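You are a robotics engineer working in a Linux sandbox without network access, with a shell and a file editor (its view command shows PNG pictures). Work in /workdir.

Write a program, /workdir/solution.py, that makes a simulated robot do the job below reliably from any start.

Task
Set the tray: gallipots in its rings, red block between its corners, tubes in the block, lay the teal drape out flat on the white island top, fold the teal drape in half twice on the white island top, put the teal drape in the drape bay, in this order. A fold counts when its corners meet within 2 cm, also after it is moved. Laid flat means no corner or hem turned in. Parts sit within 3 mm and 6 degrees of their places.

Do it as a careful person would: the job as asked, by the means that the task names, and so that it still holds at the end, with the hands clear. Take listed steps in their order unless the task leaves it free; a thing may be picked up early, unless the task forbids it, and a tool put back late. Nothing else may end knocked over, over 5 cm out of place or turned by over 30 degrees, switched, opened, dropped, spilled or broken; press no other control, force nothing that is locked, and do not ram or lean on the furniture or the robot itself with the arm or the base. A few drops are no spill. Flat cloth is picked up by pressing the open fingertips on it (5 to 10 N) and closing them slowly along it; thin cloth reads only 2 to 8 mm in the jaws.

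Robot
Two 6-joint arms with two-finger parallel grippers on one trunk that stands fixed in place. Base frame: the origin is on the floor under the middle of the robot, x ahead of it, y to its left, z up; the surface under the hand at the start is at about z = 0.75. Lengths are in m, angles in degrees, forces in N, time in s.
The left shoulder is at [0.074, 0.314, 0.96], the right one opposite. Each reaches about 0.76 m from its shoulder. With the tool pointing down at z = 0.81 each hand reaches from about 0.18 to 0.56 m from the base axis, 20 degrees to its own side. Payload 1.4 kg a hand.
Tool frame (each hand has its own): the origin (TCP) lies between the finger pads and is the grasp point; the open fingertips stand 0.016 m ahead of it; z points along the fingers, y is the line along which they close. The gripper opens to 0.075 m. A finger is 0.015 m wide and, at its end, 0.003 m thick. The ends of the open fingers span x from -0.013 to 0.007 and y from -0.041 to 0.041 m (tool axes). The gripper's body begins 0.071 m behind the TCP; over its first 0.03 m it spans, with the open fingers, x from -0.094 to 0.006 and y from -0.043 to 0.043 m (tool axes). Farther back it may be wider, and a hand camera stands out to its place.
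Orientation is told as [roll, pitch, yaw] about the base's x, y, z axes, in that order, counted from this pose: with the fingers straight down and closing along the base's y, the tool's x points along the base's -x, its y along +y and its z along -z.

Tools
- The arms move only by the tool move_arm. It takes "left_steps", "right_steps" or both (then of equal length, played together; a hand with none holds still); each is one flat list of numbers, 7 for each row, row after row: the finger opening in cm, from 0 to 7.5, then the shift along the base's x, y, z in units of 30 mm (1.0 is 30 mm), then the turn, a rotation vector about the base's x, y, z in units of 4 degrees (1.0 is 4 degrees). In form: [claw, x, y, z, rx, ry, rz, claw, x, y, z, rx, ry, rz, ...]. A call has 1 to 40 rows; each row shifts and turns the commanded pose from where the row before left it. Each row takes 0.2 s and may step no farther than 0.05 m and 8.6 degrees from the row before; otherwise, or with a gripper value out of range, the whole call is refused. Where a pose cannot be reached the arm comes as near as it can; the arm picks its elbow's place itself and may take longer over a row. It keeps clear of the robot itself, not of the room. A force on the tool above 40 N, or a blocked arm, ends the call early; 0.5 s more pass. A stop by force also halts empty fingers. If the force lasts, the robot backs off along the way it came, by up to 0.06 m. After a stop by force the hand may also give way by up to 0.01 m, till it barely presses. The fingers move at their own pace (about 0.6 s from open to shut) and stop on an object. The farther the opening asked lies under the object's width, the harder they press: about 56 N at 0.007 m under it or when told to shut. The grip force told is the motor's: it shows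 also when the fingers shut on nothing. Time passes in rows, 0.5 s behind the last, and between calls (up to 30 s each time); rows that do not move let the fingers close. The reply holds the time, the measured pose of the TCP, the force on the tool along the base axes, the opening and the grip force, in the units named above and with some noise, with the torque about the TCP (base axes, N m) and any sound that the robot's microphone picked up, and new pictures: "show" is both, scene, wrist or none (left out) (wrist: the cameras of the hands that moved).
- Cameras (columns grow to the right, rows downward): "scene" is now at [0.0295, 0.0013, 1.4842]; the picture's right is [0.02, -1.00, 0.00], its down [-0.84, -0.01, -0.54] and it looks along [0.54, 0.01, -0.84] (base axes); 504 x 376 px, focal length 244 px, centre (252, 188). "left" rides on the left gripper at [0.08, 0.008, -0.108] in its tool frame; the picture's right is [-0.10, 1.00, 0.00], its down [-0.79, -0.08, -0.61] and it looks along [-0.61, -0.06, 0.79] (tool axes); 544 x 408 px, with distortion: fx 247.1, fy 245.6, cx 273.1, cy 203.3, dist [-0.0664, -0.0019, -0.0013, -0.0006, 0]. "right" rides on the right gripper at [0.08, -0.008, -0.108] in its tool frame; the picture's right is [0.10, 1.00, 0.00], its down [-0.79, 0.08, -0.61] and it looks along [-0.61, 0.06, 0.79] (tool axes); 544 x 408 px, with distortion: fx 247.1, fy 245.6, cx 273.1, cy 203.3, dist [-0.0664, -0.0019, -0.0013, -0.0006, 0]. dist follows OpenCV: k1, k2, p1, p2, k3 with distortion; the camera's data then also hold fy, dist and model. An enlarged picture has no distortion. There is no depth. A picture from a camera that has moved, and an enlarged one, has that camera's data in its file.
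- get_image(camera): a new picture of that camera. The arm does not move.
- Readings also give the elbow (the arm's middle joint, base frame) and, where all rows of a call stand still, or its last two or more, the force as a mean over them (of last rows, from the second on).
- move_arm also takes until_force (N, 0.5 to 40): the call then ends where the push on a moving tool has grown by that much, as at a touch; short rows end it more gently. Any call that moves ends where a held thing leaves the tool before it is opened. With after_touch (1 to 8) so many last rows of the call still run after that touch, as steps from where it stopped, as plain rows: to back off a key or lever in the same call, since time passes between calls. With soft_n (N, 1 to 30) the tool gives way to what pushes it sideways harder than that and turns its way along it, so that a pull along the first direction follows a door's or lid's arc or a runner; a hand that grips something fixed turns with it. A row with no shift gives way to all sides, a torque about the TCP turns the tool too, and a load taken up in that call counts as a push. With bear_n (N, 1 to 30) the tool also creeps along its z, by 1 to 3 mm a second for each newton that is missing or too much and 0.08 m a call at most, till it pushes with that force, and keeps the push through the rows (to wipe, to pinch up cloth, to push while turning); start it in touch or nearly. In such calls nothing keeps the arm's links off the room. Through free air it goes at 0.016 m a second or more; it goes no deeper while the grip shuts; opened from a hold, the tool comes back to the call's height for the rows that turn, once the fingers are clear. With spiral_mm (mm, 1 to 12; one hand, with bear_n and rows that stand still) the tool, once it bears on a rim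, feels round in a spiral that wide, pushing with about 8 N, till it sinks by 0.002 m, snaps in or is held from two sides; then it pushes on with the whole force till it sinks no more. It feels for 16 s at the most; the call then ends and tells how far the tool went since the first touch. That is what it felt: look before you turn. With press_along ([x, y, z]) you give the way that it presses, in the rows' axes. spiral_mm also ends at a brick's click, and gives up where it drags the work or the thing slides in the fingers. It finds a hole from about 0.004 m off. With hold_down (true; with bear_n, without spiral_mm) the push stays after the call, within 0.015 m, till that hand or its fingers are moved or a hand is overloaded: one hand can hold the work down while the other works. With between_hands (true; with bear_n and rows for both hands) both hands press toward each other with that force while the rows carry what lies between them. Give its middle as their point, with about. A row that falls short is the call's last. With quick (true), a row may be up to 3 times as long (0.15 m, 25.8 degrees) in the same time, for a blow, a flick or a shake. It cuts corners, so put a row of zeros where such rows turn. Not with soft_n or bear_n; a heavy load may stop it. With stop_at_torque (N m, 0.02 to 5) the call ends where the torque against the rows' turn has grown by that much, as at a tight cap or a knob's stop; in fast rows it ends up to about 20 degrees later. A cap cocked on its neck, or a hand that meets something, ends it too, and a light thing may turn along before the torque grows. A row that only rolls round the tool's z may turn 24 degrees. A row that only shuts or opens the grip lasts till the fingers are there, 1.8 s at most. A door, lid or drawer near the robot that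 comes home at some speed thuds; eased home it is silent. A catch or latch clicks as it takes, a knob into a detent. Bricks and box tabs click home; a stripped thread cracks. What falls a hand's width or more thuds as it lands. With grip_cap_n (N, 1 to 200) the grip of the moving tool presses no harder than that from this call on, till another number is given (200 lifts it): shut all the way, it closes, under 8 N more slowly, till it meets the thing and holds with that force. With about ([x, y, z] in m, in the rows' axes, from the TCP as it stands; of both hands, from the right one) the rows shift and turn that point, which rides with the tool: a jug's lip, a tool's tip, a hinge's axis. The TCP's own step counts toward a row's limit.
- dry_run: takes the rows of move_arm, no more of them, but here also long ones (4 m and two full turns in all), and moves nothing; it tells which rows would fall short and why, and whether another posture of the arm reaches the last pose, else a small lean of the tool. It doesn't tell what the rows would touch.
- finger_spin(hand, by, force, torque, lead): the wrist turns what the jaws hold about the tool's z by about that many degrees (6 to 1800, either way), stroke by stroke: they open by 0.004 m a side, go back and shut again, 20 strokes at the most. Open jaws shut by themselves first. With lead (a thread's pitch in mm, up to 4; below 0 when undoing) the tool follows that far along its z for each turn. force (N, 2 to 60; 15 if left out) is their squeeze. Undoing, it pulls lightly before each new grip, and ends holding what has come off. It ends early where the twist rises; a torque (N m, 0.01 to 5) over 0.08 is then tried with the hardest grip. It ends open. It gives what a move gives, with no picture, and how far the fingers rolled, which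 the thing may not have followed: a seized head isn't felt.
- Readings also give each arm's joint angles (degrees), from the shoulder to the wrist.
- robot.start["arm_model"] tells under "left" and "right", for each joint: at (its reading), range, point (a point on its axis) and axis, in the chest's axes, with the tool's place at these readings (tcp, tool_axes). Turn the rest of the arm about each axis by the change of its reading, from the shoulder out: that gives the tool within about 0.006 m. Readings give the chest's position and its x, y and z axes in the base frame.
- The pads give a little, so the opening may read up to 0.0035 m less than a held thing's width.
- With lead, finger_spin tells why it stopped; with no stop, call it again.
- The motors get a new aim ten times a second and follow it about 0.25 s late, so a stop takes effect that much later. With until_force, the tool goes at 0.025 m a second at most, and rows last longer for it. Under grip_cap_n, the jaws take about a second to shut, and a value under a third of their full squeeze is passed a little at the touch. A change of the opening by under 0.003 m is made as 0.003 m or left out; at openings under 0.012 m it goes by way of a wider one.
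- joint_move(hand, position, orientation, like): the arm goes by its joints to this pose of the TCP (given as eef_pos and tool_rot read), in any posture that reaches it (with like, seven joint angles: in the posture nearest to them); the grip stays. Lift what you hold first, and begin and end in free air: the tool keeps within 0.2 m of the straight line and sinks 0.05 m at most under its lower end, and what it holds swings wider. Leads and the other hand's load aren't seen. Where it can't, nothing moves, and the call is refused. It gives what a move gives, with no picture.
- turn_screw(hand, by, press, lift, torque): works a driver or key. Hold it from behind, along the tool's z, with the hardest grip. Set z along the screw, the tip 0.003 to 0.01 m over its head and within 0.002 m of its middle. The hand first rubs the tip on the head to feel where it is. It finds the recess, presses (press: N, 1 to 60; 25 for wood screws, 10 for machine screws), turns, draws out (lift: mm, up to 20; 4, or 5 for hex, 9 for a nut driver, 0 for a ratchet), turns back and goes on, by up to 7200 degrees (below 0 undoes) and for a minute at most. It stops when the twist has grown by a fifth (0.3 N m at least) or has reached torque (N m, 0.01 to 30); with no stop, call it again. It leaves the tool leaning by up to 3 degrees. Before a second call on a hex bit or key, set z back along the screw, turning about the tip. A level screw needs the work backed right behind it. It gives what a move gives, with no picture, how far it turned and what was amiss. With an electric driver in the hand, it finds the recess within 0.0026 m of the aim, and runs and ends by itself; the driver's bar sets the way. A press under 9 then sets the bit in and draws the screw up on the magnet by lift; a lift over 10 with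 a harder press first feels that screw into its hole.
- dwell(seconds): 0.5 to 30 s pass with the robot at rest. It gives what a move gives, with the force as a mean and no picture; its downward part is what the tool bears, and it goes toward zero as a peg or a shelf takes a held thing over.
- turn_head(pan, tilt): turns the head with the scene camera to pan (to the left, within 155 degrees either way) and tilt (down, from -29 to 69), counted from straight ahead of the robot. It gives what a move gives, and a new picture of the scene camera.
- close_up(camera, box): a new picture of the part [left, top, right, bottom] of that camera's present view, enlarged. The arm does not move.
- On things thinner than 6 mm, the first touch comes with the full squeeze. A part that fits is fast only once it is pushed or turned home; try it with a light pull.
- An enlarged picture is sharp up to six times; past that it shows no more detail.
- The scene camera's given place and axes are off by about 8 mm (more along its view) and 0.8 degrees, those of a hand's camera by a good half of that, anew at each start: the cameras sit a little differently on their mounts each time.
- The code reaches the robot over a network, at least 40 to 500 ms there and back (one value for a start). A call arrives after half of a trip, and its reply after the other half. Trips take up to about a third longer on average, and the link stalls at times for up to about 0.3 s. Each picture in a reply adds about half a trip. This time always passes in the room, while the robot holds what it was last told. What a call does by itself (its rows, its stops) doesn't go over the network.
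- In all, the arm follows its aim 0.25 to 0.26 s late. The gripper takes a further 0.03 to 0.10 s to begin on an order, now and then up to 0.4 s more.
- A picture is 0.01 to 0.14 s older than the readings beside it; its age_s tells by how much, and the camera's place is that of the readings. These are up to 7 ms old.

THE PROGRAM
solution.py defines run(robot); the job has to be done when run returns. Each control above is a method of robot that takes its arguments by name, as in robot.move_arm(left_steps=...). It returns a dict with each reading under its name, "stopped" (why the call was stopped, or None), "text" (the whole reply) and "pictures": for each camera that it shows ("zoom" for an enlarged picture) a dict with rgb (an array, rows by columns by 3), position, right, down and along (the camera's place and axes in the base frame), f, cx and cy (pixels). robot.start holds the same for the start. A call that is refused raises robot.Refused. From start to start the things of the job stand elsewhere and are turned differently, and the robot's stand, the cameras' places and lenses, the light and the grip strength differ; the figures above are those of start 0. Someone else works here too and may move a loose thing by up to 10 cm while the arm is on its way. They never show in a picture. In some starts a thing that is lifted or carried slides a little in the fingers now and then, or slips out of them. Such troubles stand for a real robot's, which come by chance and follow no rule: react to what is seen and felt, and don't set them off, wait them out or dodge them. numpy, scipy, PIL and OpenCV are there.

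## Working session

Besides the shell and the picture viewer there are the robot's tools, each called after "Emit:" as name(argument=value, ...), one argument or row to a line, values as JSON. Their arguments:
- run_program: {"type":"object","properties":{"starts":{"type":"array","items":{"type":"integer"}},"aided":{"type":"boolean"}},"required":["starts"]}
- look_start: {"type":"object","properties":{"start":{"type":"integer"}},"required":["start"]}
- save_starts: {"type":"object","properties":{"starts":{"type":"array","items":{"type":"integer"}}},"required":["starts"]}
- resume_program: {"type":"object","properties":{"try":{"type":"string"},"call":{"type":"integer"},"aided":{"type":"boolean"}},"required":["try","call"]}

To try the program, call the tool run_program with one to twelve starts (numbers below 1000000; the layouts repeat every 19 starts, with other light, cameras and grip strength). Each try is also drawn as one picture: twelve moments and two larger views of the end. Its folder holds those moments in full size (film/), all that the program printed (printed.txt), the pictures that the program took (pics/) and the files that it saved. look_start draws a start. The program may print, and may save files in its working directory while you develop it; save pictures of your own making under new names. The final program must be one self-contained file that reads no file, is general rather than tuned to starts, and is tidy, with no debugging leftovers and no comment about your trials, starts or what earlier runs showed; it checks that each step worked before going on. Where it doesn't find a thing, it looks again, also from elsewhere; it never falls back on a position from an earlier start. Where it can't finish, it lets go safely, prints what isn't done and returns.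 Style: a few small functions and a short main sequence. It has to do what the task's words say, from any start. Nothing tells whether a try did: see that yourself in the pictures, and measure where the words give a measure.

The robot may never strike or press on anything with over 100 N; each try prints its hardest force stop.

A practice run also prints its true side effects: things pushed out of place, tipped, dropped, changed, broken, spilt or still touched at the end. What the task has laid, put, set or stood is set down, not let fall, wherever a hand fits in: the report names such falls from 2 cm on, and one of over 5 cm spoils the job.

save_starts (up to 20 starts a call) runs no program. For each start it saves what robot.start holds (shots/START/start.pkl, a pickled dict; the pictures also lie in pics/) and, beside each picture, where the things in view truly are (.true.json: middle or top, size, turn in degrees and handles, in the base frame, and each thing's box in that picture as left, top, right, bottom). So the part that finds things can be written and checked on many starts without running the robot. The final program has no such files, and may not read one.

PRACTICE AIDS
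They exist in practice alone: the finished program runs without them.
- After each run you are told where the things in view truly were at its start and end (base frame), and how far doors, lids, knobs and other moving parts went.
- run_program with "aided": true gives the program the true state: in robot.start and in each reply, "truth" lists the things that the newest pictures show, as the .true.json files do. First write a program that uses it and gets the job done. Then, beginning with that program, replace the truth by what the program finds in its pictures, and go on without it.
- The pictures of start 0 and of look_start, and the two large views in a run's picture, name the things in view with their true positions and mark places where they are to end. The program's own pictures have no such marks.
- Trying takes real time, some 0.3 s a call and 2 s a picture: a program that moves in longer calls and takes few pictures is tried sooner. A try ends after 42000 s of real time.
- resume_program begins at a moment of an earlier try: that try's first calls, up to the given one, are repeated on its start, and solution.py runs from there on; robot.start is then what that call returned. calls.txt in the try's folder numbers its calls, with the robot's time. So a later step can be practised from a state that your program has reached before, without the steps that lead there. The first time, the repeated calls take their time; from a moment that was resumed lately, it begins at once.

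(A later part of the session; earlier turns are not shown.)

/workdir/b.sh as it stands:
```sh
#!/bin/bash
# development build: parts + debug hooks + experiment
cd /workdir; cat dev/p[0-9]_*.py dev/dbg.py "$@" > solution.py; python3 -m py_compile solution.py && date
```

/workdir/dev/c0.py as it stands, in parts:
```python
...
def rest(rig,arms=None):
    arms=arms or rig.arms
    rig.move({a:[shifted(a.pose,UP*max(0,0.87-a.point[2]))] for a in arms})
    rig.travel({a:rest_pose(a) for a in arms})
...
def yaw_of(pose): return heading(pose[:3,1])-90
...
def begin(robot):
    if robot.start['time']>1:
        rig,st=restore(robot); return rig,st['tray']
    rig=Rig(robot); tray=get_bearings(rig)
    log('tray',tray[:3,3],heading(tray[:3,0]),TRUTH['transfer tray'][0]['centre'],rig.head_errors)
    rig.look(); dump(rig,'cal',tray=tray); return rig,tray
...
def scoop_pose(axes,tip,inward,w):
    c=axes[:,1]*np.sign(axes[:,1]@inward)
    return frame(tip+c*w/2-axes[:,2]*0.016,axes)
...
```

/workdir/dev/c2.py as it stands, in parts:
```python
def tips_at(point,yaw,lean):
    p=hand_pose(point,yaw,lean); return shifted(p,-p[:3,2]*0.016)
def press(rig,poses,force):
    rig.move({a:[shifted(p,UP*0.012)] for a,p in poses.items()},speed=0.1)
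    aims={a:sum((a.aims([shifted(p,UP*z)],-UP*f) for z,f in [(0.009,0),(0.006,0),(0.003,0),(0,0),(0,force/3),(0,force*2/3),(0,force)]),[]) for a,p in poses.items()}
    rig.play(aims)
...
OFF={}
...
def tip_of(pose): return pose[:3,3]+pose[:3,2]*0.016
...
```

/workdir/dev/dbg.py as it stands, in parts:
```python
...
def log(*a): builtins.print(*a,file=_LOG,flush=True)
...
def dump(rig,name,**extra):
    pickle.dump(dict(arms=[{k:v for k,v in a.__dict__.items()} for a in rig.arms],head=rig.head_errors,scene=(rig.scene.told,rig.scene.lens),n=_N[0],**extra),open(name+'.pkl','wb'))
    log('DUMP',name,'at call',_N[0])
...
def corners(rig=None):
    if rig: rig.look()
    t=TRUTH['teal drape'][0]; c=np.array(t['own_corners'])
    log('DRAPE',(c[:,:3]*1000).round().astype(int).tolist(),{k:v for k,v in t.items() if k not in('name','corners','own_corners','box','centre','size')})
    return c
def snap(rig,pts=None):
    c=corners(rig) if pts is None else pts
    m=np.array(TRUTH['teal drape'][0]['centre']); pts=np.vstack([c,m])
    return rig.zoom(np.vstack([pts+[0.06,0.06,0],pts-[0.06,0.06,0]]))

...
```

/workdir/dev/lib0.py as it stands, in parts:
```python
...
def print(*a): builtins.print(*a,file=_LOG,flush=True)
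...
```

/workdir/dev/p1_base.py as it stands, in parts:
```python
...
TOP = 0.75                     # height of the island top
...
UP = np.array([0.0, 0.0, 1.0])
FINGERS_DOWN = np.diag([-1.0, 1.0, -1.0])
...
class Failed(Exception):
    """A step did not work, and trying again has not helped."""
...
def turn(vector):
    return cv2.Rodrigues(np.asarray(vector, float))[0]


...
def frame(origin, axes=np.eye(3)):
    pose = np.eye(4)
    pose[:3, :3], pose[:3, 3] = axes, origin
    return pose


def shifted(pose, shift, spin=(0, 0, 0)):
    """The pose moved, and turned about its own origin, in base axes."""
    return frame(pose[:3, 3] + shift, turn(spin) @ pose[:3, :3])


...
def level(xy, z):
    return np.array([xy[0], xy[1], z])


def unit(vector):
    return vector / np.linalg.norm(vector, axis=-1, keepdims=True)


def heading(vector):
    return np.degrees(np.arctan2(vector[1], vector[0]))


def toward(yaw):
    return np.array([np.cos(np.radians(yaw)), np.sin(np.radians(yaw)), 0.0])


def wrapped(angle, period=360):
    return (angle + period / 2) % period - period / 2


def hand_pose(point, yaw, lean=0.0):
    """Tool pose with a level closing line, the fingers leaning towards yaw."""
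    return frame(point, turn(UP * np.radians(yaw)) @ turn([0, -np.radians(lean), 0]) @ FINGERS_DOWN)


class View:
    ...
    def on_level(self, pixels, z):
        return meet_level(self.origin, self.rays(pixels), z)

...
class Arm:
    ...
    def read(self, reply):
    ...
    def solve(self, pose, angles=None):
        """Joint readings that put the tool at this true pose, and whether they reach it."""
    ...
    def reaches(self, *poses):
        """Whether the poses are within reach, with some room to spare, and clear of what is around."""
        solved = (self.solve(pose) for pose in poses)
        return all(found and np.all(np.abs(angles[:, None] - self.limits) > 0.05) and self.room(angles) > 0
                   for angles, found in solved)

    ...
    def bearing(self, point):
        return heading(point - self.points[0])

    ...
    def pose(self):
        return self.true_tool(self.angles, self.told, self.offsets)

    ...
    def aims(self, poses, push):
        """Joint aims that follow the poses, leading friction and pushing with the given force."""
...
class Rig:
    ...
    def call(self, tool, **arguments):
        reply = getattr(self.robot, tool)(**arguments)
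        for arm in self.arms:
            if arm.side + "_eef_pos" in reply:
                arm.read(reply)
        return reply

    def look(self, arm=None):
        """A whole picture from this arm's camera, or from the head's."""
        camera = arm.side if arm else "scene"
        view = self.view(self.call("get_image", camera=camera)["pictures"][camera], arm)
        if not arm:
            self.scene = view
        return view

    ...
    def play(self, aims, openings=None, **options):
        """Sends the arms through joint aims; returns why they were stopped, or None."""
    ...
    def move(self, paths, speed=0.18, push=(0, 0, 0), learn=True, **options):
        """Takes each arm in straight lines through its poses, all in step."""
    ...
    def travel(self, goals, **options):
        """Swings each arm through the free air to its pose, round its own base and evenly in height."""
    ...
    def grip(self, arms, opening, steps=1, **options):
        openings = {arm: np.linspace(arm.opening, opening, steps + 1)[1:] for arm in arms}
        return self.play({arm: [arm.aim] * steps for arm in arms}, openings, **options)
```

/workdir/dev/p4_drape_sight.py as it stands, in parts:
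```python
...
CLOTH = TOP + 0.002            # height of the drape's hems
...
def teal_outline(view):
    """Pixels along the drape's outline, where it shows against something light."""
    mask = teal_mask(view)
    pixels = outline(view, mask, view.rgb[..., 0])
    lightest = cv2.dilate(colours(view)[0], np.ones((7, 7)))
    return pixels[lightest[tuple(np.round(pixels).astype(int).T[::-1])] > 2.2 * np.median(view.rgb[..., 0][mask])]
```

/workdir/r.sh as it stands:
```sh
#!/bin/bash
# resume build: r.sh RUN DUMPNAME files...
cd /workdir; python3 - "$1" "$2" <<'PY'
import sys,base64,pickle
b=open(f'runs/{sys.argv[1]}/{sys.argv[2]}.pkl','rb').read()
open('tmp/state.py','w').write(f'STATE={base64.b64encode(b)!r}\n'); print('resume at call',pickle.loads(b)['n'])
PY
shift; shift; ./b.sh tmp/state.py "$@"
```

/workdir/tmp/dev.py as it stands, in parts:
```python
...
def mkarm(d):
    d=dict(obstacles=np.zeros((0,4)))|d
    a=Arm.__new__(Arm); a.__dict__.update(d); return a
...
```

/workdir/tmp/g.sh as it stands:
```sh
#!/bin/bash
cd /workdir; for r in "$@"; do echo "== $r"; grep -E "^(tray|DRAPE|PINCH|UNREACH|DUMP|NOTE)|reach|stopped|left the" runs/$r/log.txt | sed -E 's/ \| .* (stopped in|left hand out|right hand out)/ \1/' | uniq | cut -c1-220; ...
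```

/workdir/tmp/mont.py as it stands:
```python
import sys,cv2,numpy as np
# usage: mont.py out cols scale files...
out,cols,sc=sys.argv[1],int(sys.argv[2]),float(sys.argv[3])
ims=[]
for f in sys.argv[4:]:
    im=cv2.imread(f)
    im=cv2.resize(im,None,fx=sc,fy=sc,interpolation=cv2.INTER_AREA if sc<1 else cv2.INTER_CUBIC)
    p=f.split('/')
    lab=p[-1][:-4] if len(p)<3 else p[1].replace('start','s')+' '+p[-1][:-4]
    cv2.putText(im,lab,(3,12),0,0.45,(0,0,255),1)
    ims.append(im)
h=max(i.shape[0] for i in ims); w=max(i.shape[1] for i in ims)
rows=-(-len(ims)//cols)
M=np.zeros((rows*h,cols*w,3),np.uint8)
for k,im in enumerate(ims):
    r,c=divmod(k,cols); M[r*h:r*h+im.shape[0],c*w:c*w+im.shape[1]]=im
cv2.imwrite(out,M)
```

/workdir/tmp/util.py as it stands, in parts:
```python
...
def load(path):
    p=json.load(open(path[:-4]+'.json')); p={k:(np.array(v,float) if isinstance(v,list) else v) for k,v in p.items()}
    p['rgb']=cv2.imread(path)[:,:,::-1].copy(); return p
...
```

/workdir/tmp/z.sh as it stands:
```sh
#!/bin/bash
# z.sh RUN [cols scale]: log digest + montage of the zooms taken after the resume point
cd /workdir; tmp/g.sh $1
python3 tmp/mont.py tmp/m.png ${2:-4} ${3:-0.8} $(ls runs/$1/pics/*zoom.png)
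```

View /workdir/tmp/m.png

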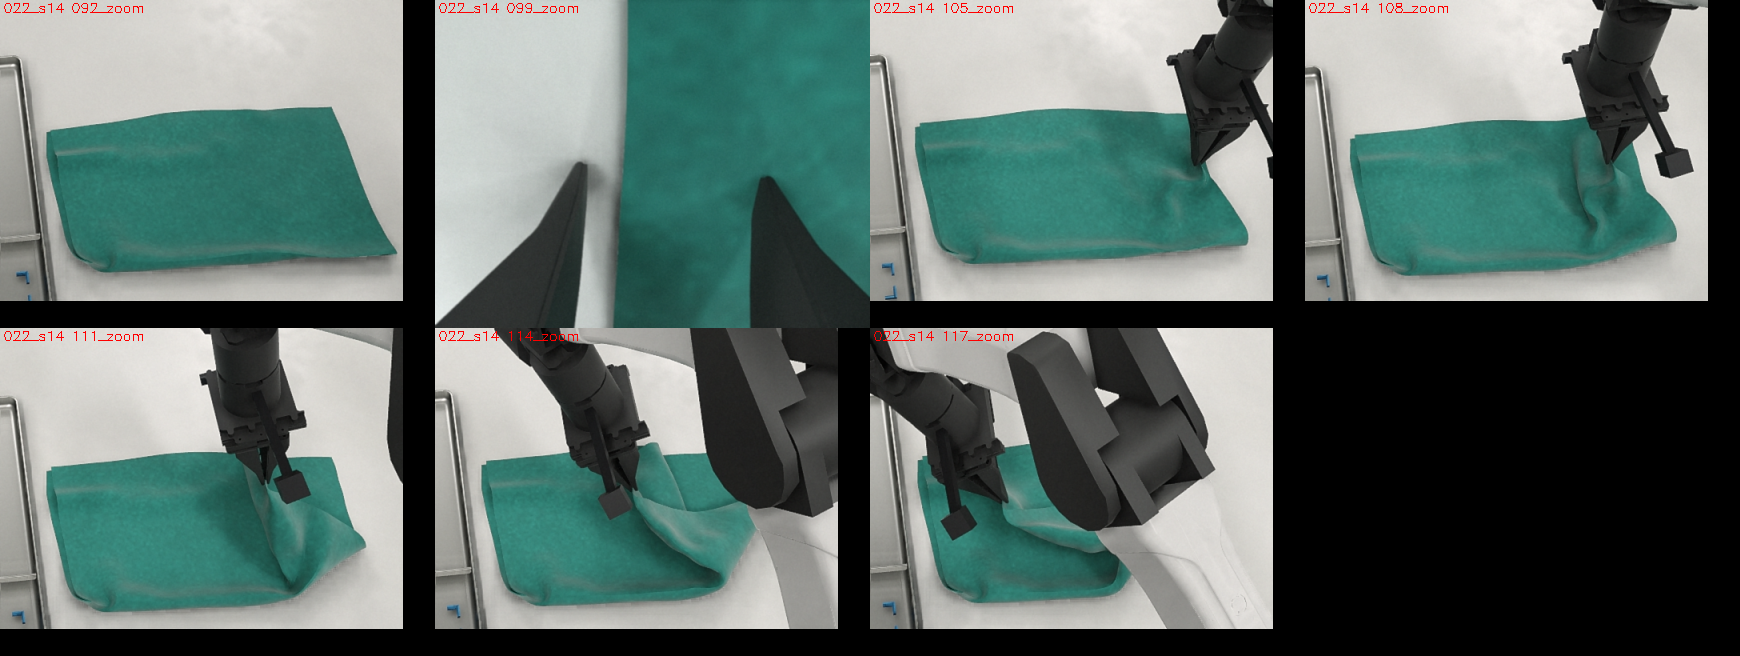

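```bash
cd /workdir; grep -E "move_arm|DRAPE" runs/022_start14/log.txt | tail -12 | cut -c1-110; cat dev/e11.py dev/e9.py; ls runs/012_start14/*.pkl | tail -5
```

```text
#75 move_arm t=157.8 | r n=1 at [ 0.4023 -0.4098  0.7622] err [-1.7  0.9 -3.9][-0.   0.5  0.2 -0.3 -0.3 -0.2] 
#77 move_arm t=160.6 | r n=5 at [ 0.4009 -0.3931  0.7633] err [-3.3 -0.3 -2.8][ 0.   0.2  0.5 -0.2  0.5  0. ] 
#78 move_arm t=162.1 | r n=3 at [ 0.3998 -0.3925  0.7844] err [-4.4  0.3 -1.7][0.1 0.  0.5 0.2 0.5 0.3] F[ 1. 
DRAPE [[503, -76, 751], [487, -431, 751], [477, -435, 763], [508, -82, 753]] {'top_z': 0.785, 'lies_open': 0.5
#82 move_arm t=164.8 | r n=3 at [ 0.4004 -0.3509  0.8226] err [-4.2  2.5 -3.3][ 0.2  0.2  0.6  0.  -0.2  0.1] 
DRAPE [[503, -76, 751], [487, -431, 751], [468, -407, 819], [508, -82, 753]] {'top_z': 0.824, 'lies_open': 0.4
#85 move_arm t=167.4 | r n=4 at [ 0.4068 -0.2896  0.8457] err [1.5 1.  0.7][ 0.   0.3 -0.7  0.4 -0.2  0.1] F[-
DRAPE [[503, -76, 751], [487, -431, 751], [474, -347, 833], [508, -82, 753]] {'top_z': 0.847, 'lies_open': 0.4
#88 move_arm t=169.9 | r n=4 at [ 0.4053 -0.2184  0.834 ] err [-0.7 -0.4  0.2][-0.1 -0.1  0.1  0.  -0.2  0. ] 
DRAPE [[503, -76, 751], [486, -431, 751], [489, -245, 810], [508, -82, 753]] {'top_z': 0.833, 'lies_open': 0.4
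#91 move_arm t=172.4 | r n=4 at [ 0.4056 -0.1467  0.8088] err [-1.1  0.2  0.7][ 0.1 -0.8  1.2 -0.8 -0.  -0. ] 
DRAPE [[503, -76, 751], [486, -414, 771], [485, -135, 781], [508, -82, 753]] {'top_z': 0.81, 'lies_open': 0.38
def tryscoop(rig,a,e,n,tilt,force,opening,out=0.006,end_tilt=None,steps=5):
    yaw=a.bearing(e)+wrapped(heading(n)+90-a.bearing(e),180)
    base=hand_pose([0,0,0],yaw,0)[:3,:3]
    def ax(t): return turn(np.cross(n,UP)*np.radians(t))@base
    tip=level(e-n*out,TOP); a.opening=opening
    rig.travel({a:shifted(scoop_pose(ax(tilt),tip,n,opening),UP*0.06)})
    v=rig.look(a); q=v.on_level(teal_outline(v),CLOTH+0.001)-e; t=np.cross(UP,n)
    d=(q@n)[(np.abs(q@t)<0.04)&(np.abs(q@n)<0.04)]; tip=tip+n*np.median(d)
    p=scoop_pose(ax(tilt),tip,n,opening)
    rig.move({a:[shifted(p,UP*0.012)]},speed=0.1); rig.settle({a:shifted(p,UP*0.006)},0.0015,2)
    rig.move({a:[p]},speed=0.03,push=-UP*force)
    log('NOTE scoop',tilt,end_tilt,force,opening,'roll',np.degrees(np.arcsin(a.pose[2,1]*np.sign(a.pose[:3,1]@n))).round(1),'z',a.point[2].round(4),a.force)
    rig.call('close_up',camera=a.side,box=[185,100,365,235])
    ops=np.r_[np.linspace(opening,0.012,steps)[1:],0]; ts=np.linspace(tilt,tilt if end_tilt is None else end_tilt,steps+1)[1:]
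    path=[scoop_pose(ax(t),tip+n*(opening-w),n,w) for w,t in zip(np.maximum(ops,0.004),ts)]
    if rig.play({a:a.aims(path,-UP*force)},{a:ops}): rig.grip([a],0)
    rig.move({a:[shifted(path[-1],UP*0.03)]},speed=0.05,learn=False)
    log('PINCH',a.width); rig.call('close_up',camera=a.side,box=[155,50,395,230])
    rig.move({a:[shifted(path[-1],UP*0.003-n*0.012)]},speed=0.05,learn=False)
    rig.play({a:a.aims([shifted(path[-1],UP*0.003-n*s) for s in (0.018,0.03)],np.zeros(3))},{a:[0.02,0.05]})
    rig.move({a:[shifted(a.pose,UP*0.06)]},speed=0.1)
def trycorner(rig,a,c,n,force,opening=0.06,inside=0.018,steps=5):
    p=tip_pose(a,c+n*inside,heading(n)); a.opening=opening
    rig.travel({a:shifted(p,UP*0.06)})
    v=rig.look(a); q=v.on_level(teal_outline(v),CLOTH+0.001)-c; q=q[np.linalg.norm(q[:,:2],axis=1)<0.05]
    sh=q[(q@n).argmin()]; log('NOTE corner off',sh); p=shifted(p,level(sh,0))
    rig.move({a:[shifted(p,UP*0.012)]},speed=0.1); rig.settle({a:shifted(p,UP*0.006)},0.0015,2)
    rig.move({a:[p]},speed=0.03,push=-UP*force)
    rig.call('close_up',camera=a.side,box=[185,100,365,235])
    ops=np.r_[np.linspace(opening,0.012,steps)[1:],0]
    if rig.play({a:[a.aim]*len(ops)},{a:ops}): rig.grip([a],0)
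    rig.move({a:[shifted(p,UP*0.03)]},speed=0.05,learn=False)
    log('PINCH corner',force,inside,a.width); rig.call('close_up',camera=a.side,box=[155,50,395,230]); corners(rig)
    rig.move({a:[shifted(p,UP*0.004)]},speed=0.05,learn=False); rig.grip([a],opening,2)
    rig.move({a:[shifted(a.pose,UP*0.06)]},speed=0.1); corners(rig)
def run(robot):
    rig,tray=begin(robot)
    L,R=rig.arms
    A,B,C,D=corners()
    ml,mr=(A+D)/2,(B+C)/2; v=unit(level(ml-mr,0)); u=np.cross(v,UP)
    trycorner(rig,R,level(mr,TOP),unit(v-u),5)
    trycorner(rig,R,level(ml,TOP),unit(-v-u),8)
    for s,tilt,et,force,op in [(0.09,2.5,None,10,0.045),(0.18,3,10,10,0.045),(0.27,0,None,18,0.045)]:
        tryscoop(rig,R,level(mr+v*s,TOP),-u,tilt,force,op,end_tilt=et)
    tryscoop(rig,R,level(mr-u*0.1,TOP),v,3,18,0.045)
    rest(rig,[R]); snap(rig)
def run(robot):
    rig,tray=begin(robot)
    L,R=rig.arms; side=0.022
    A,B,C,D=corners()
    ml,mr=(A+D)/2,(B+C)/2; v=unit(level(ml-mr,0)); u=np.cross(v,UP)
    poses={L:tip_pose(L,ml-v*side,heading(v)),R:tip_pose(R,mr+v*side,heading(v))}
    pinch(rig,poses,0.04)
    yaws={a:yaw_of(p) for a,p in poses.items()}
    P={a:level(a.point+a.pose[:3,2]*0.016,TOP) for a,p in poses.items()}
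    xf=tray[0,3]-0.09+0.05; Q={a:P[a]+u*(xf-P[L][0]) for a in P}
    def go(*pts,speed=0.12,wide=0): carry(rig,{a:[Q[a]+u*x+UP*z+v*wide*(1 if a is L else -1) for x,z in pts] for a in P},yaws,speed=speed)
    go((0.175,0.2)); corners(rig)
    go((0.175,0.22)); corners(rig)
    go((0.175,0.25)); snap(rig); dump(rig,'hang',tray=tray)
    V={'old':[(0.22,0.22),(0.22,0.2),(0.14,0.15),(0.025,0.04),(0,0.025)],
       'glide':[(0.30,0.245),(0.30,0.22),(0.2,0.185),(0.14,0.15),(0.025,0.04),(0,0.025)]}
    for name,wide,speed in [('old',0,0.12),('glide',0,0.12),('old',0.005,0.12),('glide',0.005,0.12),('glide',-0.005,0.12),('glide',0.0,0.22),('old',0,0.22)]:
      for rep in range(2):
        log('NOTE',name,wide,speed)
        go((0.12,0.15),(0.17,0.245),V[name][0],wide=wide)
        if rep==0: corners(rig)
        go(*V[name][1:],speed=speed,wide=wide); corners(rig)
runs/012_start14/view_060.pkl
runs/012_start14/view_062.pkl
runs/012_start14/view_063.pkl
runs/012_start14/view_068.pkl
runs/012_start14/view_069.pkl
```

```bash
cd /workdir; cat > dev/c4.py <<'E'
def rolled(arm,e,n,lean=0):
    yaw=arm.bearing(e)+wrapped(heading(n)+90-arm.bearing(e),180)
    base=hand_pose([0,0,0],yaw,lean)[:3,:3]
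    return lambda t: turn(np.cross(n,UP)*np.radians(t))@base
def scoop1(rig,a,e,n,tilt=3,force=10,opening=0.045,out=0.006,end_tilt=10,steps=5,lean=0):
    ax=rolled(a,e,n,lean)
    tip=level(e-n*out,TOP); a.opening=opening
    rig.travel({a:shifted(scoop_pose(ax(tilt),tip,n,opening),UP*0.06)})
    v=rig.look(a); q=v.on_level(teal_outline(v),CLOTH+0.001)-e; t=np.cross(UP,n)
    d=(q@n)[(np.abs(q@t)<0.04)&(np.abs(q@n)<0.04)]; tip=tip+n*np.median(d); log('NOTE edge',len(d),np.median(d))
    p=scoop_pose(ax(tilt),tip,n,opening)
    press(rig,{a:p},force)
    rig.call('close_up',camera=a.side,box=[155,50,395,230])
    ops=np.r_[np.linspace(opening,0.012,steps)[1:],0]; ts=np.linspace(tilt,end_tilt,steps+1)[1:]
    path=[scoop_pose(ax(t),tip+n*(opening-w),n,w) for w,t in zip(np.maximum(ops,0.004),ts)]
    if rig.play({a:a.aims(path,-UP*force)},{a:ops}): rig.grip([a],0)
    rig.move({a:[shifted(path[-1],UP*0.025)]},speed=0.05,learn=False)
    log('PINCH',a.width); rig.call('close_up',camera=a.side,box=[155,50,395,230])
    return ax,tip_of(path[-1])
def at_tip(tip,axes): return frame(tip-axes[:,2]*0.016,axes)
E
cat > dev/e13.py <<'E'
def run(robot):
    rig,tray=begin(robot); L,R=rig.arms
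    A,B,C,D=corners(); ml,mr=(A+D)/2,(B+C)/2; v=unit(level(ml-mr,0)); u=np.cross(v,UP); n=-v
    e=level(ml-u*0.095,TOP)
    ax,P=scoop1(rig,R,e,n)
    dump(rig,'held',tray=tray)
    span=np.linalg.norm(ml-mr); c=0.037; Q=P+n*(span-2*c)
    for pts in ([(P+n*0.05+UP*0.07,0),(P+n*0.12+UP*0.09,-15)],[(Q-n*0.09+UP*0.08,-30)],[(Q-n*0.03+UP*0.04,-42),(Q+UP*0.018,-45)]):
        rig.move({R:[at_tip(p,ax(t)) for p,t in pts]},speed=0.1); snap(rig)
    rig.call('close_up',camera='right',box=[125,30,425,255])
    dump(rig,'over',tray=tray)
    rig.grip([R],0.025); snap(rig)
    rig.move({R:[at_tip(Q+UP*0.03+n*0.06,ax(-45)),at_tip(Q+UP*0.1+n*0.08,ax(-30))]},speed=0.08)
    rest(rig,[R]); snap(rig); dump(rig,'fold2',tray=tray)
E
./r.sh 012_start14 fold1 dev/c0.py dev/c1.py dev/c2.py dev/c3.py dev/c4.py dev/e13.py
python3 - <<'E'
exec(open('/workdir/tmp/dev.py').read())
n=np.array([0,-1.,0]); 
for t in (10,-45): print(t,(turn(np.cross(n,UP)*np.radians(t))@FINGERS_DOWN)[:,2])
E
```

```text
resume at call 69
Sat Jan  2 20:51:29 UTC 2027
10 [ 0.     -0.1736 -0.9848]
-45 [ 0.      0.7071 -0.7071]
```

Emit:
resume_program(
  try="012_start14",
  call=69,
  aided=true,
)

```text
start 14: the program crashed; ended at 180 s after 22 calls; force stops 0; side effects: et drape is still touched; picture: runs/028_start14/film.png
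truly, at the start (base frame, m): steel gallipot middle [0.297, 0.261, 0.765], turned -72.0 degrees; steel gallipot middle [0.381, 0.255, 0.765], turned 105.0 degrees; red tube block middle [0.491, 0.275, 0.764], turned -83.0 degrees; flushing tube middle [0.564, 0.294, 0.794], turned -93.0 degrees; flushing tube middle [0.608, 0.292, 0.794], turned -93.0 degrees; teal drape middle [0.379, -0.332, 0.756], its own corners [[0.26, -0.202, 0.751], [0.279, -0.554, 0.751], [0.473, -0.445, 0.751], [0.458, -0.109, 0.751]], 47% lying open; white island top top [0.475, -0.265, 0.75], turned -90.0 degrees; drape bay top [0.486, 0.08, 0.754], turned -90.0 degrees; transfer tray middle [0.428, 0.08, 0.76], turned -90.0 degrees; island labels drawer middle [0.36, 0.015, 0.617], slid to 0.0 (shut 0.0, open 0.361); white tube stand middle [0.586, 0.293, 0.763], turned -93.0 degrees
truly, at the end (base frame, m): steel gallipot middle [0.297, 0.261, 0.765], turned -72.0 degrees; steel gallipot middle [0.381, 0.255, 0.765], turned 105.0 degrees; red tube block middle [0.491, 0.275, 0.764], turned -83.0 degrees; flushing tube middle [0.564, 0.294, 0.794], turned -93.0 degrees; flushing tube middle [0.608, 0.292, 0.794], turned -93.0 degrees; teal drape middle [0.409, -0.341, 0.758], its own corners [[0.5, -0.418, 0.777], [0.495, -0.418, 0.751], [0.5, -0.422, 0.753], [0.498, -0.444, 0.764]], 25% lying open; white island top top [0.475, -0.265, 0.75], turned -90.0 degrees; drape bay top [0.486, 0.08, 0.754], turned -90.0 degrees; island denuding drawer middle [0.36, -0.595, 0.617], slid to 0.0 (shut 0.0, open 0.361); island blocks drawer middle [0.352, -0.595, 0.428], slid to 0.0 (shut 0.0, open 0.361)
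truly, parts that move: island labels drawer slides from 0 (shut) to 361 (open) mm: 0 at the start, 0 to 0 on the way, 0 at the end; island denuding drawer slides from 0 (shut) to 361 (open) mm: 0 at the start, 0 to 0 on the way, 0 at the end; island tissue drawer slides from 0 (shut) to 361 (open) mm: 0 at the start, 0 to 0 on the way, 0 at the end; island fourth cable flap turns from 0 (shut) to 95 (open) degrees: -0 at the start, -0 to -0 on the way, -0 at the end; island third cable flap turns from 0 (shut) to 95 (open) degrees: -0 at the start, -0 to -0 on the way, -0 at the end; island blocks drawer slides from 0 (shut) to 361 (open) mm: 0 at the start, 0 to 0 on the way, 0 at the end
Traceback (most recent call last):
  File "solution.py", line 1065, in run
    rig.move({R:[at_tip(Q+UP*0.03+n*0.06,ax(-45)),at_tip(Q+UP*0.1+n*0.08,ax(-30))]},speed=0.08)
    ~~~~~~~~^^^^^^^^^^^^^^^^^^^^^^^^^^^^^^^^^^^^^^^^^^^^^^^^^^^^^^^^^^^^^^^^^^^^^^^^^^^^^^^^^^^
  File "solution.py", line 370, in move
    stopped = self.play({arm: arm.aims(poses[arm], np.array(push)) for arm in paths}, **options)
                              ~~~~~~~~^^^^^^^^^^^^^^^^^^^^^^^^^^^^
  File "solution.py", line 260, in aims
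    raise Failed(f"a place is out of the {self.side} arm's reach")
<run_path>.Failed: a place is out of the right arm's reach
```

```bash
cd /workdir; tmp/z.sh 028_start14 4 0.8
```

```text
== 028_start14
DRAPE [[502, -70, 751], [496, -425, 751], [502, -429, 752], [503, -75, 753]] {'top_z': 0.778, 'lies_open': 0.51}
NOTE edge 99 -0.0036367873799274765
PINCH 0.0032
DUMP held at call 78
DRAPE [[492, -210, 847], [495, -417, 751], [501, -421, 752], [491, -205, 851]] {'top_z': 0.872, 'lies_open': 0.34}
DRAPE [[494, -287, 841], [495, -417, 751], [501, -421, 752], [492, -282, 848]] {'top_z': 0.864, 'lies_open': 0.29}
DRAPE [[494, -377, 786], [495, -418, 751], [500, -422, 752], [493, -376, 790]] {'top_z': 0.799, 'lies_open': 0.24}
DUMP over at call 88
DRAPE [[500, -418, 777], [495, -418, 751], [500, -422, 753], [498, -444, 764]] {'top_z': 0.796, 'lies_open': 0.25}
```

View /workdir/tmp/m.png

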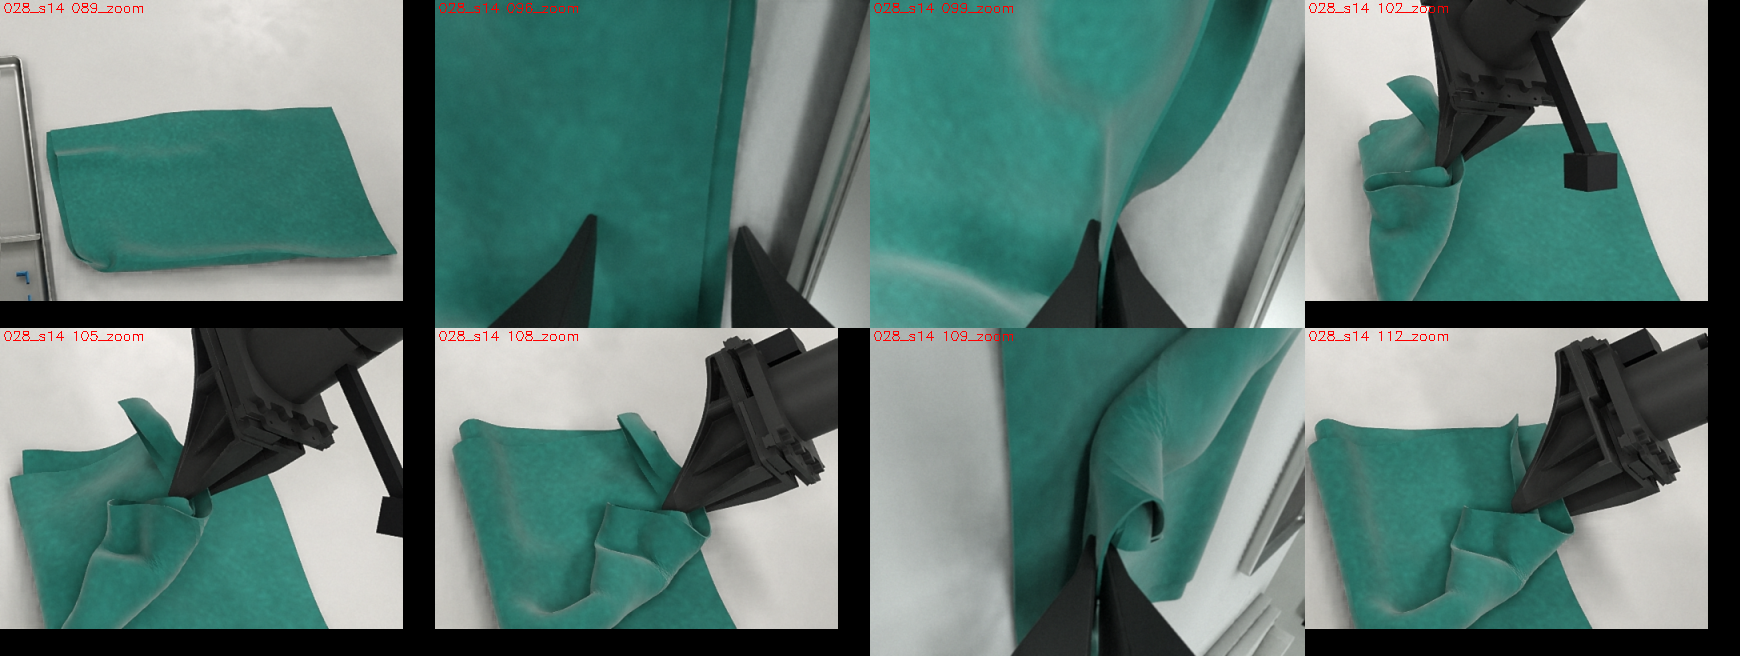

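```bash
cd /workdir
cat > dev/c5.py <<'E'
def corner_grip(rig,grips,force=6,opening=0.06,inside=0.018):
    poses={}
    for a,(c,n,yaw,lean) in grips.items():
        b=a.bearing(c); p=shifted(hand_pose([0,0,0],yaw),0,0*UP)
        poses[a]=tips_at(level(c+n*inside,TOP),yaw,lean); a.opening=opening
        rig.travel({a:shifted(poses[a],UP*0.06)})
    for a,(c,n,*_) in grips.items():
        v=rig.look(a); q=v.on_level(teal_outline(v),CLOTH+0.001)-c; q=q[np.linalg.norm(q[:,:2],axis=1)<0.05]
        sh=q[(q@n).argmin()]; log('NOTE corner off',a.side,sh); poses[a]=shifted(poses[a],level(sh,0)); OFF[a]=level(sh,0)
    press(rig,poses,force)
    arms=list(grips)
    ops=[0.04,0.025,0.012,0]
    if rig.play({a:[a.aim]*len(ops) for a in arms},{a:ops for a in arms}): rig.grip(arms,0)
    rig.move({a:[shifted(p,UP*0.02)] for a,p in poses.items()},speed=0.05,learn=False)
    log('PINCH',[a.width for a in arms])
    if min(a.width for a in arms)<0.0005: raise Failed('empty')
    return poses
def held_pose(arm,tip,axes):
    b=arm.bearing(tip); most=45+max(0,tip[2]-TOP-0.05)*200
    for l in np.arange(0,100,3):
        A=turn(-toward(b+90)*np.radians(l))@axes; p=frame(tip-A[:,2]*0.016,A)
        if arm.reaches(p) and (arm.solve(p)[0][2]>np.radians(45) or A[2,2]>-np.cos(np.radians(min(most,80)))): return p
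    log('UNREACHABLE held',arm.side,tip); return p
class Hem:
    """two hands holding the ends of a hem; places are (x,y,z,heading of the cloth from the hem)"""
    def __init__(s,rig,poses,slack):
        s.rig=rig; L,R=rig.arms; P={a:tip_of(p) for a,p in poses.items()}
        d=level(P[L]-P[R],0); s.span=np.linalg.norm(d)-slack; h=heading(d)-90
        s.ax={a:turn(-UP*np.radians(h))@hand_pose([0,0,0],yaw_of(poses[a]))[:3,:3] for a in poses}
        s.at=np.r_[(P[L]+P[R])[:2]/2,0.02,h]
    def poses(s,q):
        return {a:held_pose(a,level(q,TOP+q[2])+toward(q[3]+90)*s.span/2*k,turn(UP*np.radians(q[3]))@s.ax[a]) for a,k in zip(s.rig.arms,(1,-1))}
    def go(s,*qs,speed=0.12):
        path=[]
        for q in qs:
            q=np.array(q,float); n=int(np.ceil(max(np.linalg.norm((q-s.at)[:3])/0.04,abs(q[3]-s.at[3])/12,1)))
            path+=[s.poses(p) for p in np.linspace(s.at,q,n+1)[1:]]; s.at=q
        return s.rig.move({a:[p[a] for p in path] for a in s.rig.arms},speed=speed)
def zlay(rig,hem,x0,y0,length,ends,name,tray):
    hem.go((x0,y0,length+0.03,0)); snap(rig); dump(rig,name+'_hang',tray=tray)
    hem.go((x0+0.07,y0,length-0.025,0),(x0+length*0.4,y0,length*0.72,0),(x0+length*0.66,y0,length*0.42,0)); snap(rig)
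    l,r=ends(corners()); v=unit(level(l-r,0)); u=np.cross(v,UP); m=level((l+r)/2,0)+u*0.013+sum(OFF.values())/2*0; h=heading(u)
    q=lambda f,z:(*(m+u*f)[:2],z,h)
    hem.go(q(length*0.33,length*0.35),q(0.04,0.06),q(0.003,0.025)); snap(rig)
    hem.go(q(0,0.006),speed=0.05); dump(rig,name+'_end',tray=tray)
    rig.grip(rig.arms,0.05,2)
    rig.move({a:[shifted(a.pose,-a.pose[:3,2]*0.06+UP*0.02)] for a in rig.arms},speed=0.08)
    rest(rig); snap(rig)
def fold1z(rig,tray):
    L,R=rig.arms; A,B,C,D=corners(); v=unit(level(A-B,0)); u=np.cross(v,UP); h=heading(u)
    poses=corner_grip(rig,{L:(A,unit(u-v),h-45,0),R:(B,unit(u+v),h+45,0)})
    hem=Hem(rig,poses,0.008)
    hem.go(hem.at+[0.03,0,0.15,0])
    zlay(rig,hem,0.25,tray[1,3]-0.13-0.03-0.176,0.4,lambda c:(c[3],c[2]),'fold1',tray)
def fold2z(rig,tray):
    L,R=rig.arms; A,B,C,D=corners(); ml,mr=(A+D)/2,(B+C)/2; v=unit(level(ml-mr,0)); u=np.cross(v,UP); h=heading(u)
    poses=corner_grip(rig,{L:(ml+u*0.195,unit(-u-v),h-135,0),R:(ml,unit(u-v),h-45,0)})
    hem=Hem(rig,poses,0.008)
    hem.go(hem.at+[0,-0.03,0.15,0])
    zlay(rig,hem,0.3,tray[1,3]-0.13-0.03-0.1,0.352,lambda c:((c[1]+c[2])/2+[0,0.195,0],(c[1]+c[2])/2),'fold2',tray)
E
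cat > dev/e13.py <<'E'
def run(robot):
    rig,tray=begin(robot)
    fold1z(rig,tray); dump(rig,'fold1',tray=tray)
    fold2z(rig,tray); dump(rig,'fold2',tray=tray)
E
./r.sh 012_start14 flat dev/c0.py dev/c1.py dev/c2.py dev/c5.py dev/e13.py
```

```text
resume at call 47
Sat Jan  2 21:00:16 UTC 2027
```

Emit:
resume_program(
  try="012_start14",
  call=47,
  aided=true,
)

```text
start 14: the program crashed; ended at 167 s after 26 calls; force stops 0; side effects: none; picture: runs/029_start14/film.png
truly, at the start (base frame, m): steel gallipot middle [0.297, 0.261, 0.765], turned -72.0 degrees; steel gallipot middle [0.381, 0.255, 0.765], turned 105.0 degrees; red tube block middle [0.491, 0.275, 0.764], turned -83.0 degrees; flushing tube middle [0.564, 0.294, 0.794], turned -93.0 degrees; flushing tube middle [0.608, 0.292, 0.794], turned -93.0 degrees; teal drape middle [0.379, -0.332, 0.756], its own corners [[0.26, -0.202, 0.751], [0.279, -0.554, 0.751], [0.473, -0.445, 0.751], [0.458, -0.109, 0.751]], 47% lying open; white island top top [0.475, -0.265, 0.75], turned -90.0 degrees; drape bay top [0.486, 0.08, 0.754], turned -90.0 degrees; transfer tray middle [0.428, 0.08, 0.76], turned -90.0 degrees; island labels drawer middle [0.36, 0.015, 0.617], slid to 0.0 (shut 0.0, open 0.361); white tube stand middle [0.586, 0.293, 0.763], turned -93.0 degrees
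truly, at the end (base frame, m): steel gallipot middle [0.297, 0.261, 0.765], turned -72.0 degrees; steel gallipot middle [0.381, 0.255, 0.765], turned 105.0 degrees; red tube block middle [0.491, 0.275, 0.764], turned -83.0 degrees; flushing tube middle [0.564, 0.294, 0.794], turned -93.0 degrees; flushing tube middle [0.608, 0.292, 0.794], turned -93.0 degrees; teal drape middle [0.442, -0.223, 0.755], its own corners [[0.387, -0.054, 0.762], [0.393, -0.387, 0.757], [0.375, -0.39, 0.751], [0.386, -0.051, 0.761]], 51% lying open; white island top top [0.475, -0.265, 0.75], turned -90.0 degrees; drape bay top [0.486, 0.08, 0.754], turned -90.0 degrees; island denuding drawer middle [0.36, -0.595, 0.617], slid to 0.0 (shut 0.0, open 0.361)
truly, parts that move: island labels drawer slides from 0 (shut) to 361 (open) mm: 0 at the start, 0 to 0 on the way, 0 at the end; island denuding drawer slides from 0 (shut) to 361 (open) mm: 0 at the start, 0 to 0 on the way, 0 at the end; island tissue drawer slides from 0 (shut) to 361 (open) mm: 0 at the start, 0 to 0 on the way, 0 at the end; island blocks drawer slides from 0 (shut) to 361 (open) mm: 0 at the start, 0 to 0 on the way, 0 at the end; island fourth cable flap turns from 0 (shut) to 95 (open) degrees: -0 at the start, -0 to -0 on the way, -0 at the end; island third cable flap turns from 0 (shut) to 95 (open) degrees: -0 at the start, -0 to -0 on the way, -0 at the end
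Traceback (most recent call last):
  File "solution.py", line 1066, in run
    fold2z(rig,tray); dump(rig,'fold2',tray=tray)
    ~~~~~~^^^^^^^^^^
  File "solution.py", line 1059, in fold2z
    poses=corner_grip(rig,{L:(ml+u*0.195,unit(-u-v),h-135,0),R:(ml,unit(u-v),h-45,0)})
  File "solution.py", line 1008, in corner_grip
    rig.travel({a:shifted(poses[a],UP*0.06)})
    ~~~~~~~~~~^^^^^^^^^^^^^^^^^^^^^^^^^^^^^^^
  File "solution.py", line 379, in travel
    raise Failed("a place is out of reach")
<run_path>.Failed: a place is out of reach
```

```bash
cd /workdir; tmp/z.sh 029_start14 4 0.8
```

```text
== 029_start14
DRAPE [[232, -75, 751], [222, -424, 751], [627, -436, 751], [634, -81, 752]] {'top_z': 0.759, 'lies_open': 0.99}
NOTE corner off left [-0.0034  0.0013  0.002 ]
NOTE corner off right [-0.0058  0.0031  0.002 ]
PINCH [0.0032, 0.0016]
DRAPE [[233, -86, 1164], [245, -407, 1185], [292, -386, 812], [285, -33, 852]] {'top_z': 1.21, 'lies_open': 0.11}
DUMP fold1_hang at call 60
DRAPE [[495, -90, 901], [518, -419, 926], [375, -389, 751], [386, -53, 762]] {'top_z': 0.942, 'lies_open': 0.52}
DRAPE [[385, -52, 770], [398, -383, 776], [375, -390, 751], [386, -53, 763]] {'top_z': 0.791, 'lies_open': 0.5}
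DUMP fold1_end at call 67
DRAPE [[387, -54, 762], [393, -387, 757], [375, -390, 751], [386, -51, 761]] {'top_z': 0.777, 'lies_open': 0.51}
DUMP fold1 at call 73
DRAPE [[387, -54, 762], [393, -387, 757], [375, -390, 751], [386, -51, 761]] {'top_z': 0.777, 'lies_open': 0.51}
```

View /workdir/tmp/m.png

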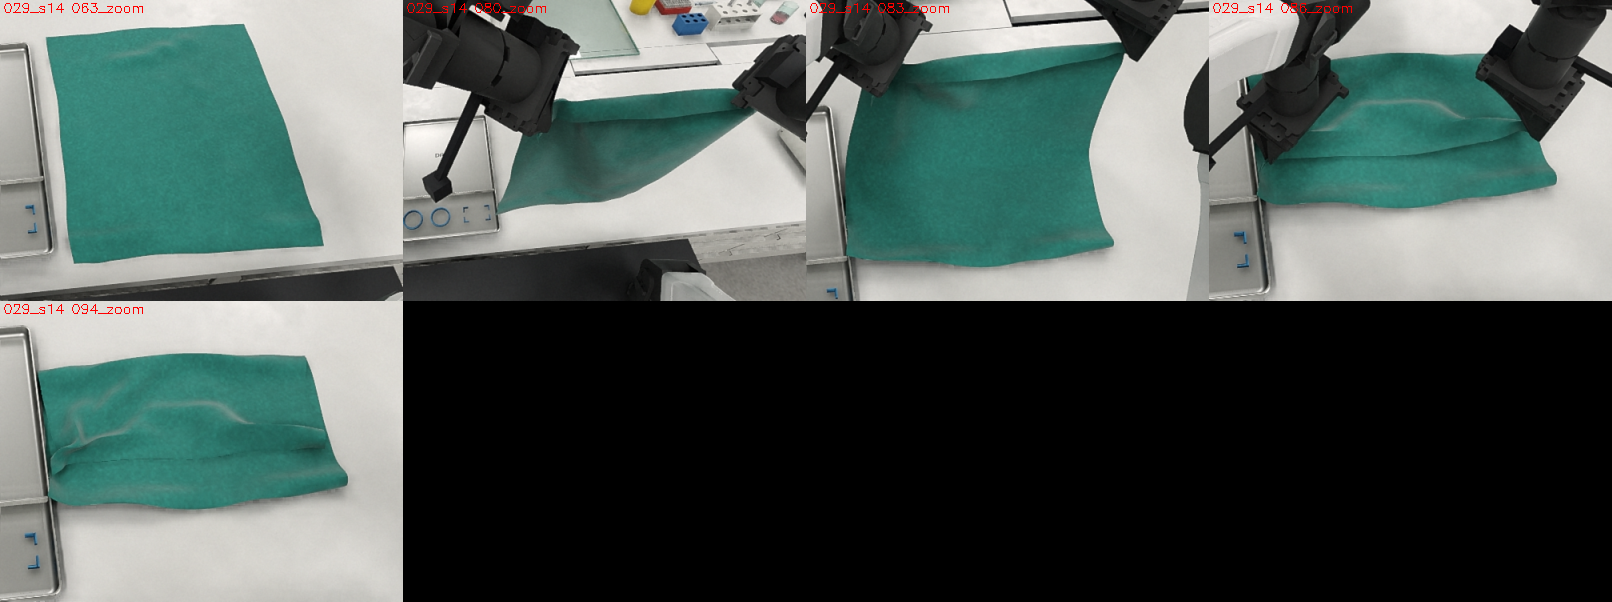

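```bash
cd /workdir
cat > dev/c6.py <<'E'
def rolled(n,yaw,lean):
    base=hand_pose([0,0,0],yaw,lean)[:3,:3]
    return lambda t: turn(np.cross(n,UP)*np.radians(t))@base
def at_tip(tip,axes): return frame(tip-axes[:,2]*0.016,axes)
def scoop2(rig,grips,tilt=3,force=10,opening=0.04,out=0.006,end_tilt=10,steps=5):
    """grips: arm -> (edge point, inward, yaw, lean)"""
    ax={a:rolled(n,y,l) for a,(e,n,y,l) in grips.items()}; tip={}
    for a,(e,n,*_) in grips.items():
        tip[a]=level(e-n*out,TOP); a.opening=opening
        rig.travel({a:shifted(scoop_pose(ax[a](tilt),tip[a],n,opening),UP*0.06)})
    for a,(e,n,*_) in grips.items():
        v=rig.look(a); q=v.on_level(teal_outline(v),CLOTH+0.001)-e; t=np.cross(UP,n)
        d=(q@n)[(np.abs(q@t)<0.04)&(np.abs(q@n)<0.04)]; tip[a]=tip[a]+n*np.median(d); log('NOTE edge',len(d),np.median(d))
    press(rig,{a:scoop_pose(ax[a](tilt),tip[a],grips[a][1],opening) for a in grips},force)
    ops=np.r_[np.linspace(opening,0.012,steps)[1:],0]; ts=np.linspace(tilt,end_tilt,steps+1)[1:]
    path={a:[scoop_pose(ax[a](t),tip[a]+n*(opening-w),n,w) for w,t in zip(np.maximum(ops,0.004),ts)] for a,(e,n,*_) in grips.items()}
    if rig.play({a:a.aims(path[a],-UP*force) for a in grips},{a:ops for a in grips}): rig.grip(list(grips),0)
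    rig.move({a:[shifted(path[a][-1],UP*0.025)] for a in grips},speed=0.05,learn=False)
    log('PINCH',[a.width for a in grips])
    if min(a.width for a in grips)<0.0005: raise Failed('empty')
    return ax,{a:tip_of(path[a][-1]) for a in grips}
def fold1s(rig,tray,side=0.06,slack=0.02,roll=-15):
    L,R=rig.arms; A,B,C,D=corners(); v=unit(level(A-B,0)); u=np.cross(v,UP); h=heading(u); c=0.034
    ax,P=scoop2(rig,{L:(A-v*side,u,h-90,24),R:(B+v*side,u,h+90,0)})
    S={L:-v*slack/2,R:v*slack/2}
    def go(O,*pts,speed=0.12): rig.move({a:[at_tip(O[a]+u*x+UP*z+S[a]*k,ax[a](t)) for x,z,t,k in pts] for a in P},speed=speed)
    go(P,(0,0.08,5,0.3),(-0.02,0.2,10,0.3)); snap(rig)
    A,B,C,D=corners(); m=level((C+D)/2,TOP)-u*c; w=(P[L]-P[R])/2; Q={L:m+w,R:m-w}
    go(Q,(-0.15,0.16,0,1),(-0.09,0.09,-10,1)); snap(rig)
    go(Q,(-0.03,0.04,roll,1),(0,0.012,roll,0.2)); snap(rig)
    dump(rig,'over',tray=tray,u=u)
    for a in P: rig.call('close_up',camera=a.side,box=[125,30,425,255])
    ops=[0.015,0.03]
    rig.play({a:a.aims([at_tip(Q[a]+u*w/2+UP*0.009,ax[a](roll)) for w in ops],np.zeros(3)) for a in P},{a:ops for a in P})
    snap(rig)
    for a in P: rig.call('close_up',camera=a.side,box=[125,30,425,255])
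    go(Q,(0.045,0.012,roll/2,0),(0.06,0.04,0,0),(0.03,0.08,0,0),speed=0.06)
    rest(rig); snap(rig)
E
cat > dev/e13.py <<'E'
def run(robot):
    rig,tray=begin(robot)
    fold1s(rig,tray); dump(rig,'fold1',tray=tray)
E
./r.sh 012_start14 flat dev/c0.py dev/c1.py dev/c2.py dev/c6.py dev/e13.py
python3 - <<'E'
exec(open('/workdir/tmp/dev.py').read())
exec(open('/workdir/dev/c6.py').read())
st=pickle.load(open('/workdir/runs/012_start14/flat.pkl','rb')); L,R=[mkarm(d) for d in st['arms']]
u=np.array([1.,0,0])
for x,z,t in [(0.26,0,3),(0.24,0.2,10),(0.33,.16,0),(0.46,0.01,-15),(0.48,0.01,-15),(0.52,0.012,-7),(0.54,0.04,0)]:
  print(x,z,t,[(l,bool(L.solve(at_tip(np.array([x,-0.135,TOP+z]),rolled(u,-90,l)(t)))[1]),round(np.degrees(L.solve(at_tip(np.array([x,-0.135,TOP+z]),rolled(u,-90,l)(t)))[0][2]))) for l in (0,15,24,35,45)])
E
```

```text
resume at call 47
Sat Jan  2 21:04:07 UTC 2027
0.26 0 3 [(0, True, 45), (15, True, 78), (24, True, 92), (35, True, 106), (45, True, 116)]
0.24 0.2 10 [(0, False, 27), (15, True, 56), (24, True, 74), (35, True, 91), (45, True, 105)]
0.33 0.16 0 [(0, False, 27), (15, False, 27), (24, True, 54), (35, True, 75), (45, True, 90)]
0.46 0.01 -15 [(0, False, 27), (15, False, 27), (24, False, 27), (35, False, 27), (45, True, 34)]
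0.48 0.01 -15 [(0, False, 27), (15, False, 27), (24, False, 27), (35, False, 27), (45, False, 27)]
0.52 0.012 -7 [(0, False, 27), (15, False, 27), (24, False, 27), (35, False, 27), (45, False, 27)]
0.54 0.04 0 [(0, False, 27), (15, False, 27), (24, False, 27), (35, False, 27), (45, False, 27)]
```

```bash
cd /workdir; python3 - <<'E'
s=open('dev/c6.py').read()
i=s.index('def fold1s')
s=s[:i]+'''def reach_roll(a,tip,ax,t):
    for r in np.arange(t,60,2):
        p=at_tip(tip,ax(r))
        if a.reaches(p): return p
    log('UNREACHABLE',a.side,tip); return p
def fold1s(rig,tray,side=0.05,slack=0.02,roll=-15):
    L,R=rig.arms; A,B,C,D=corners(); v=unit(level(A-B,0)); u=np.cross(v,UP); h=heading(u); c=0.034
    ax,P=scoop2(rig,{L:(A-v*side,u,h-90,24),R:(B+v*side,u,h+90,0)})
    S={L:-v*slack/2,R:v*slack/2}
    def go(O,*pts,speed=0.12): rig.move({a:[reach_roll(a,O[a]+u*x+UP*z+S[a]*k,ax[a],t) for x,z,t,k in pts] for a in P},speed=speed)
    go(P,(0,0.08,5,0.3),(-0.02,0.14,10,0.3),(-0.035,0.24,10,0.3)); snap(rig)
    A,B,C,D=corners(); m=level((C+D)/2,TOP)-u*c; w=(P[L]-P[R])/2; Q={L:m+w,R:m-w}
    go(Q,(-0.19,0.17,0,1),(-0.15,0.13,0,1),(-0.09,0.09,-10,1)); snap(rig)
    go(Q,(-0.03,0.04,roll,1),(0,0.012,roll,0.2)); snap(rig)
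    dump(rig,'over',tray=tray,u=u)
    for a in P: rig.call('close_up',camera=a.side,box=[125,30,425,255])
    ops=[0.015,0.03]
    rig.play({a:a.aims([reach_roll(a,Q[a]+u*w/2+UP*0.009,ax[a],roll) for w in ops],np.zeros(3)) for a in P},{a:ops for a in P})
    snap(rig)
    for a in P: rig.call('close_up',camera=a.side,box=[125,30,425,255])
    go(Q,(0.045,0.014,roll/2,0),(0.06,0.04,0,0),(0.03,0.08,0,0),speed=0.06)
    rest(rig); snap(rig)
'''
open('dev/c6.py','w').write(s)
E
./r.sh 012_start14 flat dev/c0.py dev/c1.py dev/c2.py dev/c6.py dev/e13.py
```

```text
resume at call 47
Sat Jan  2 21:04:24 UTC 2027
```

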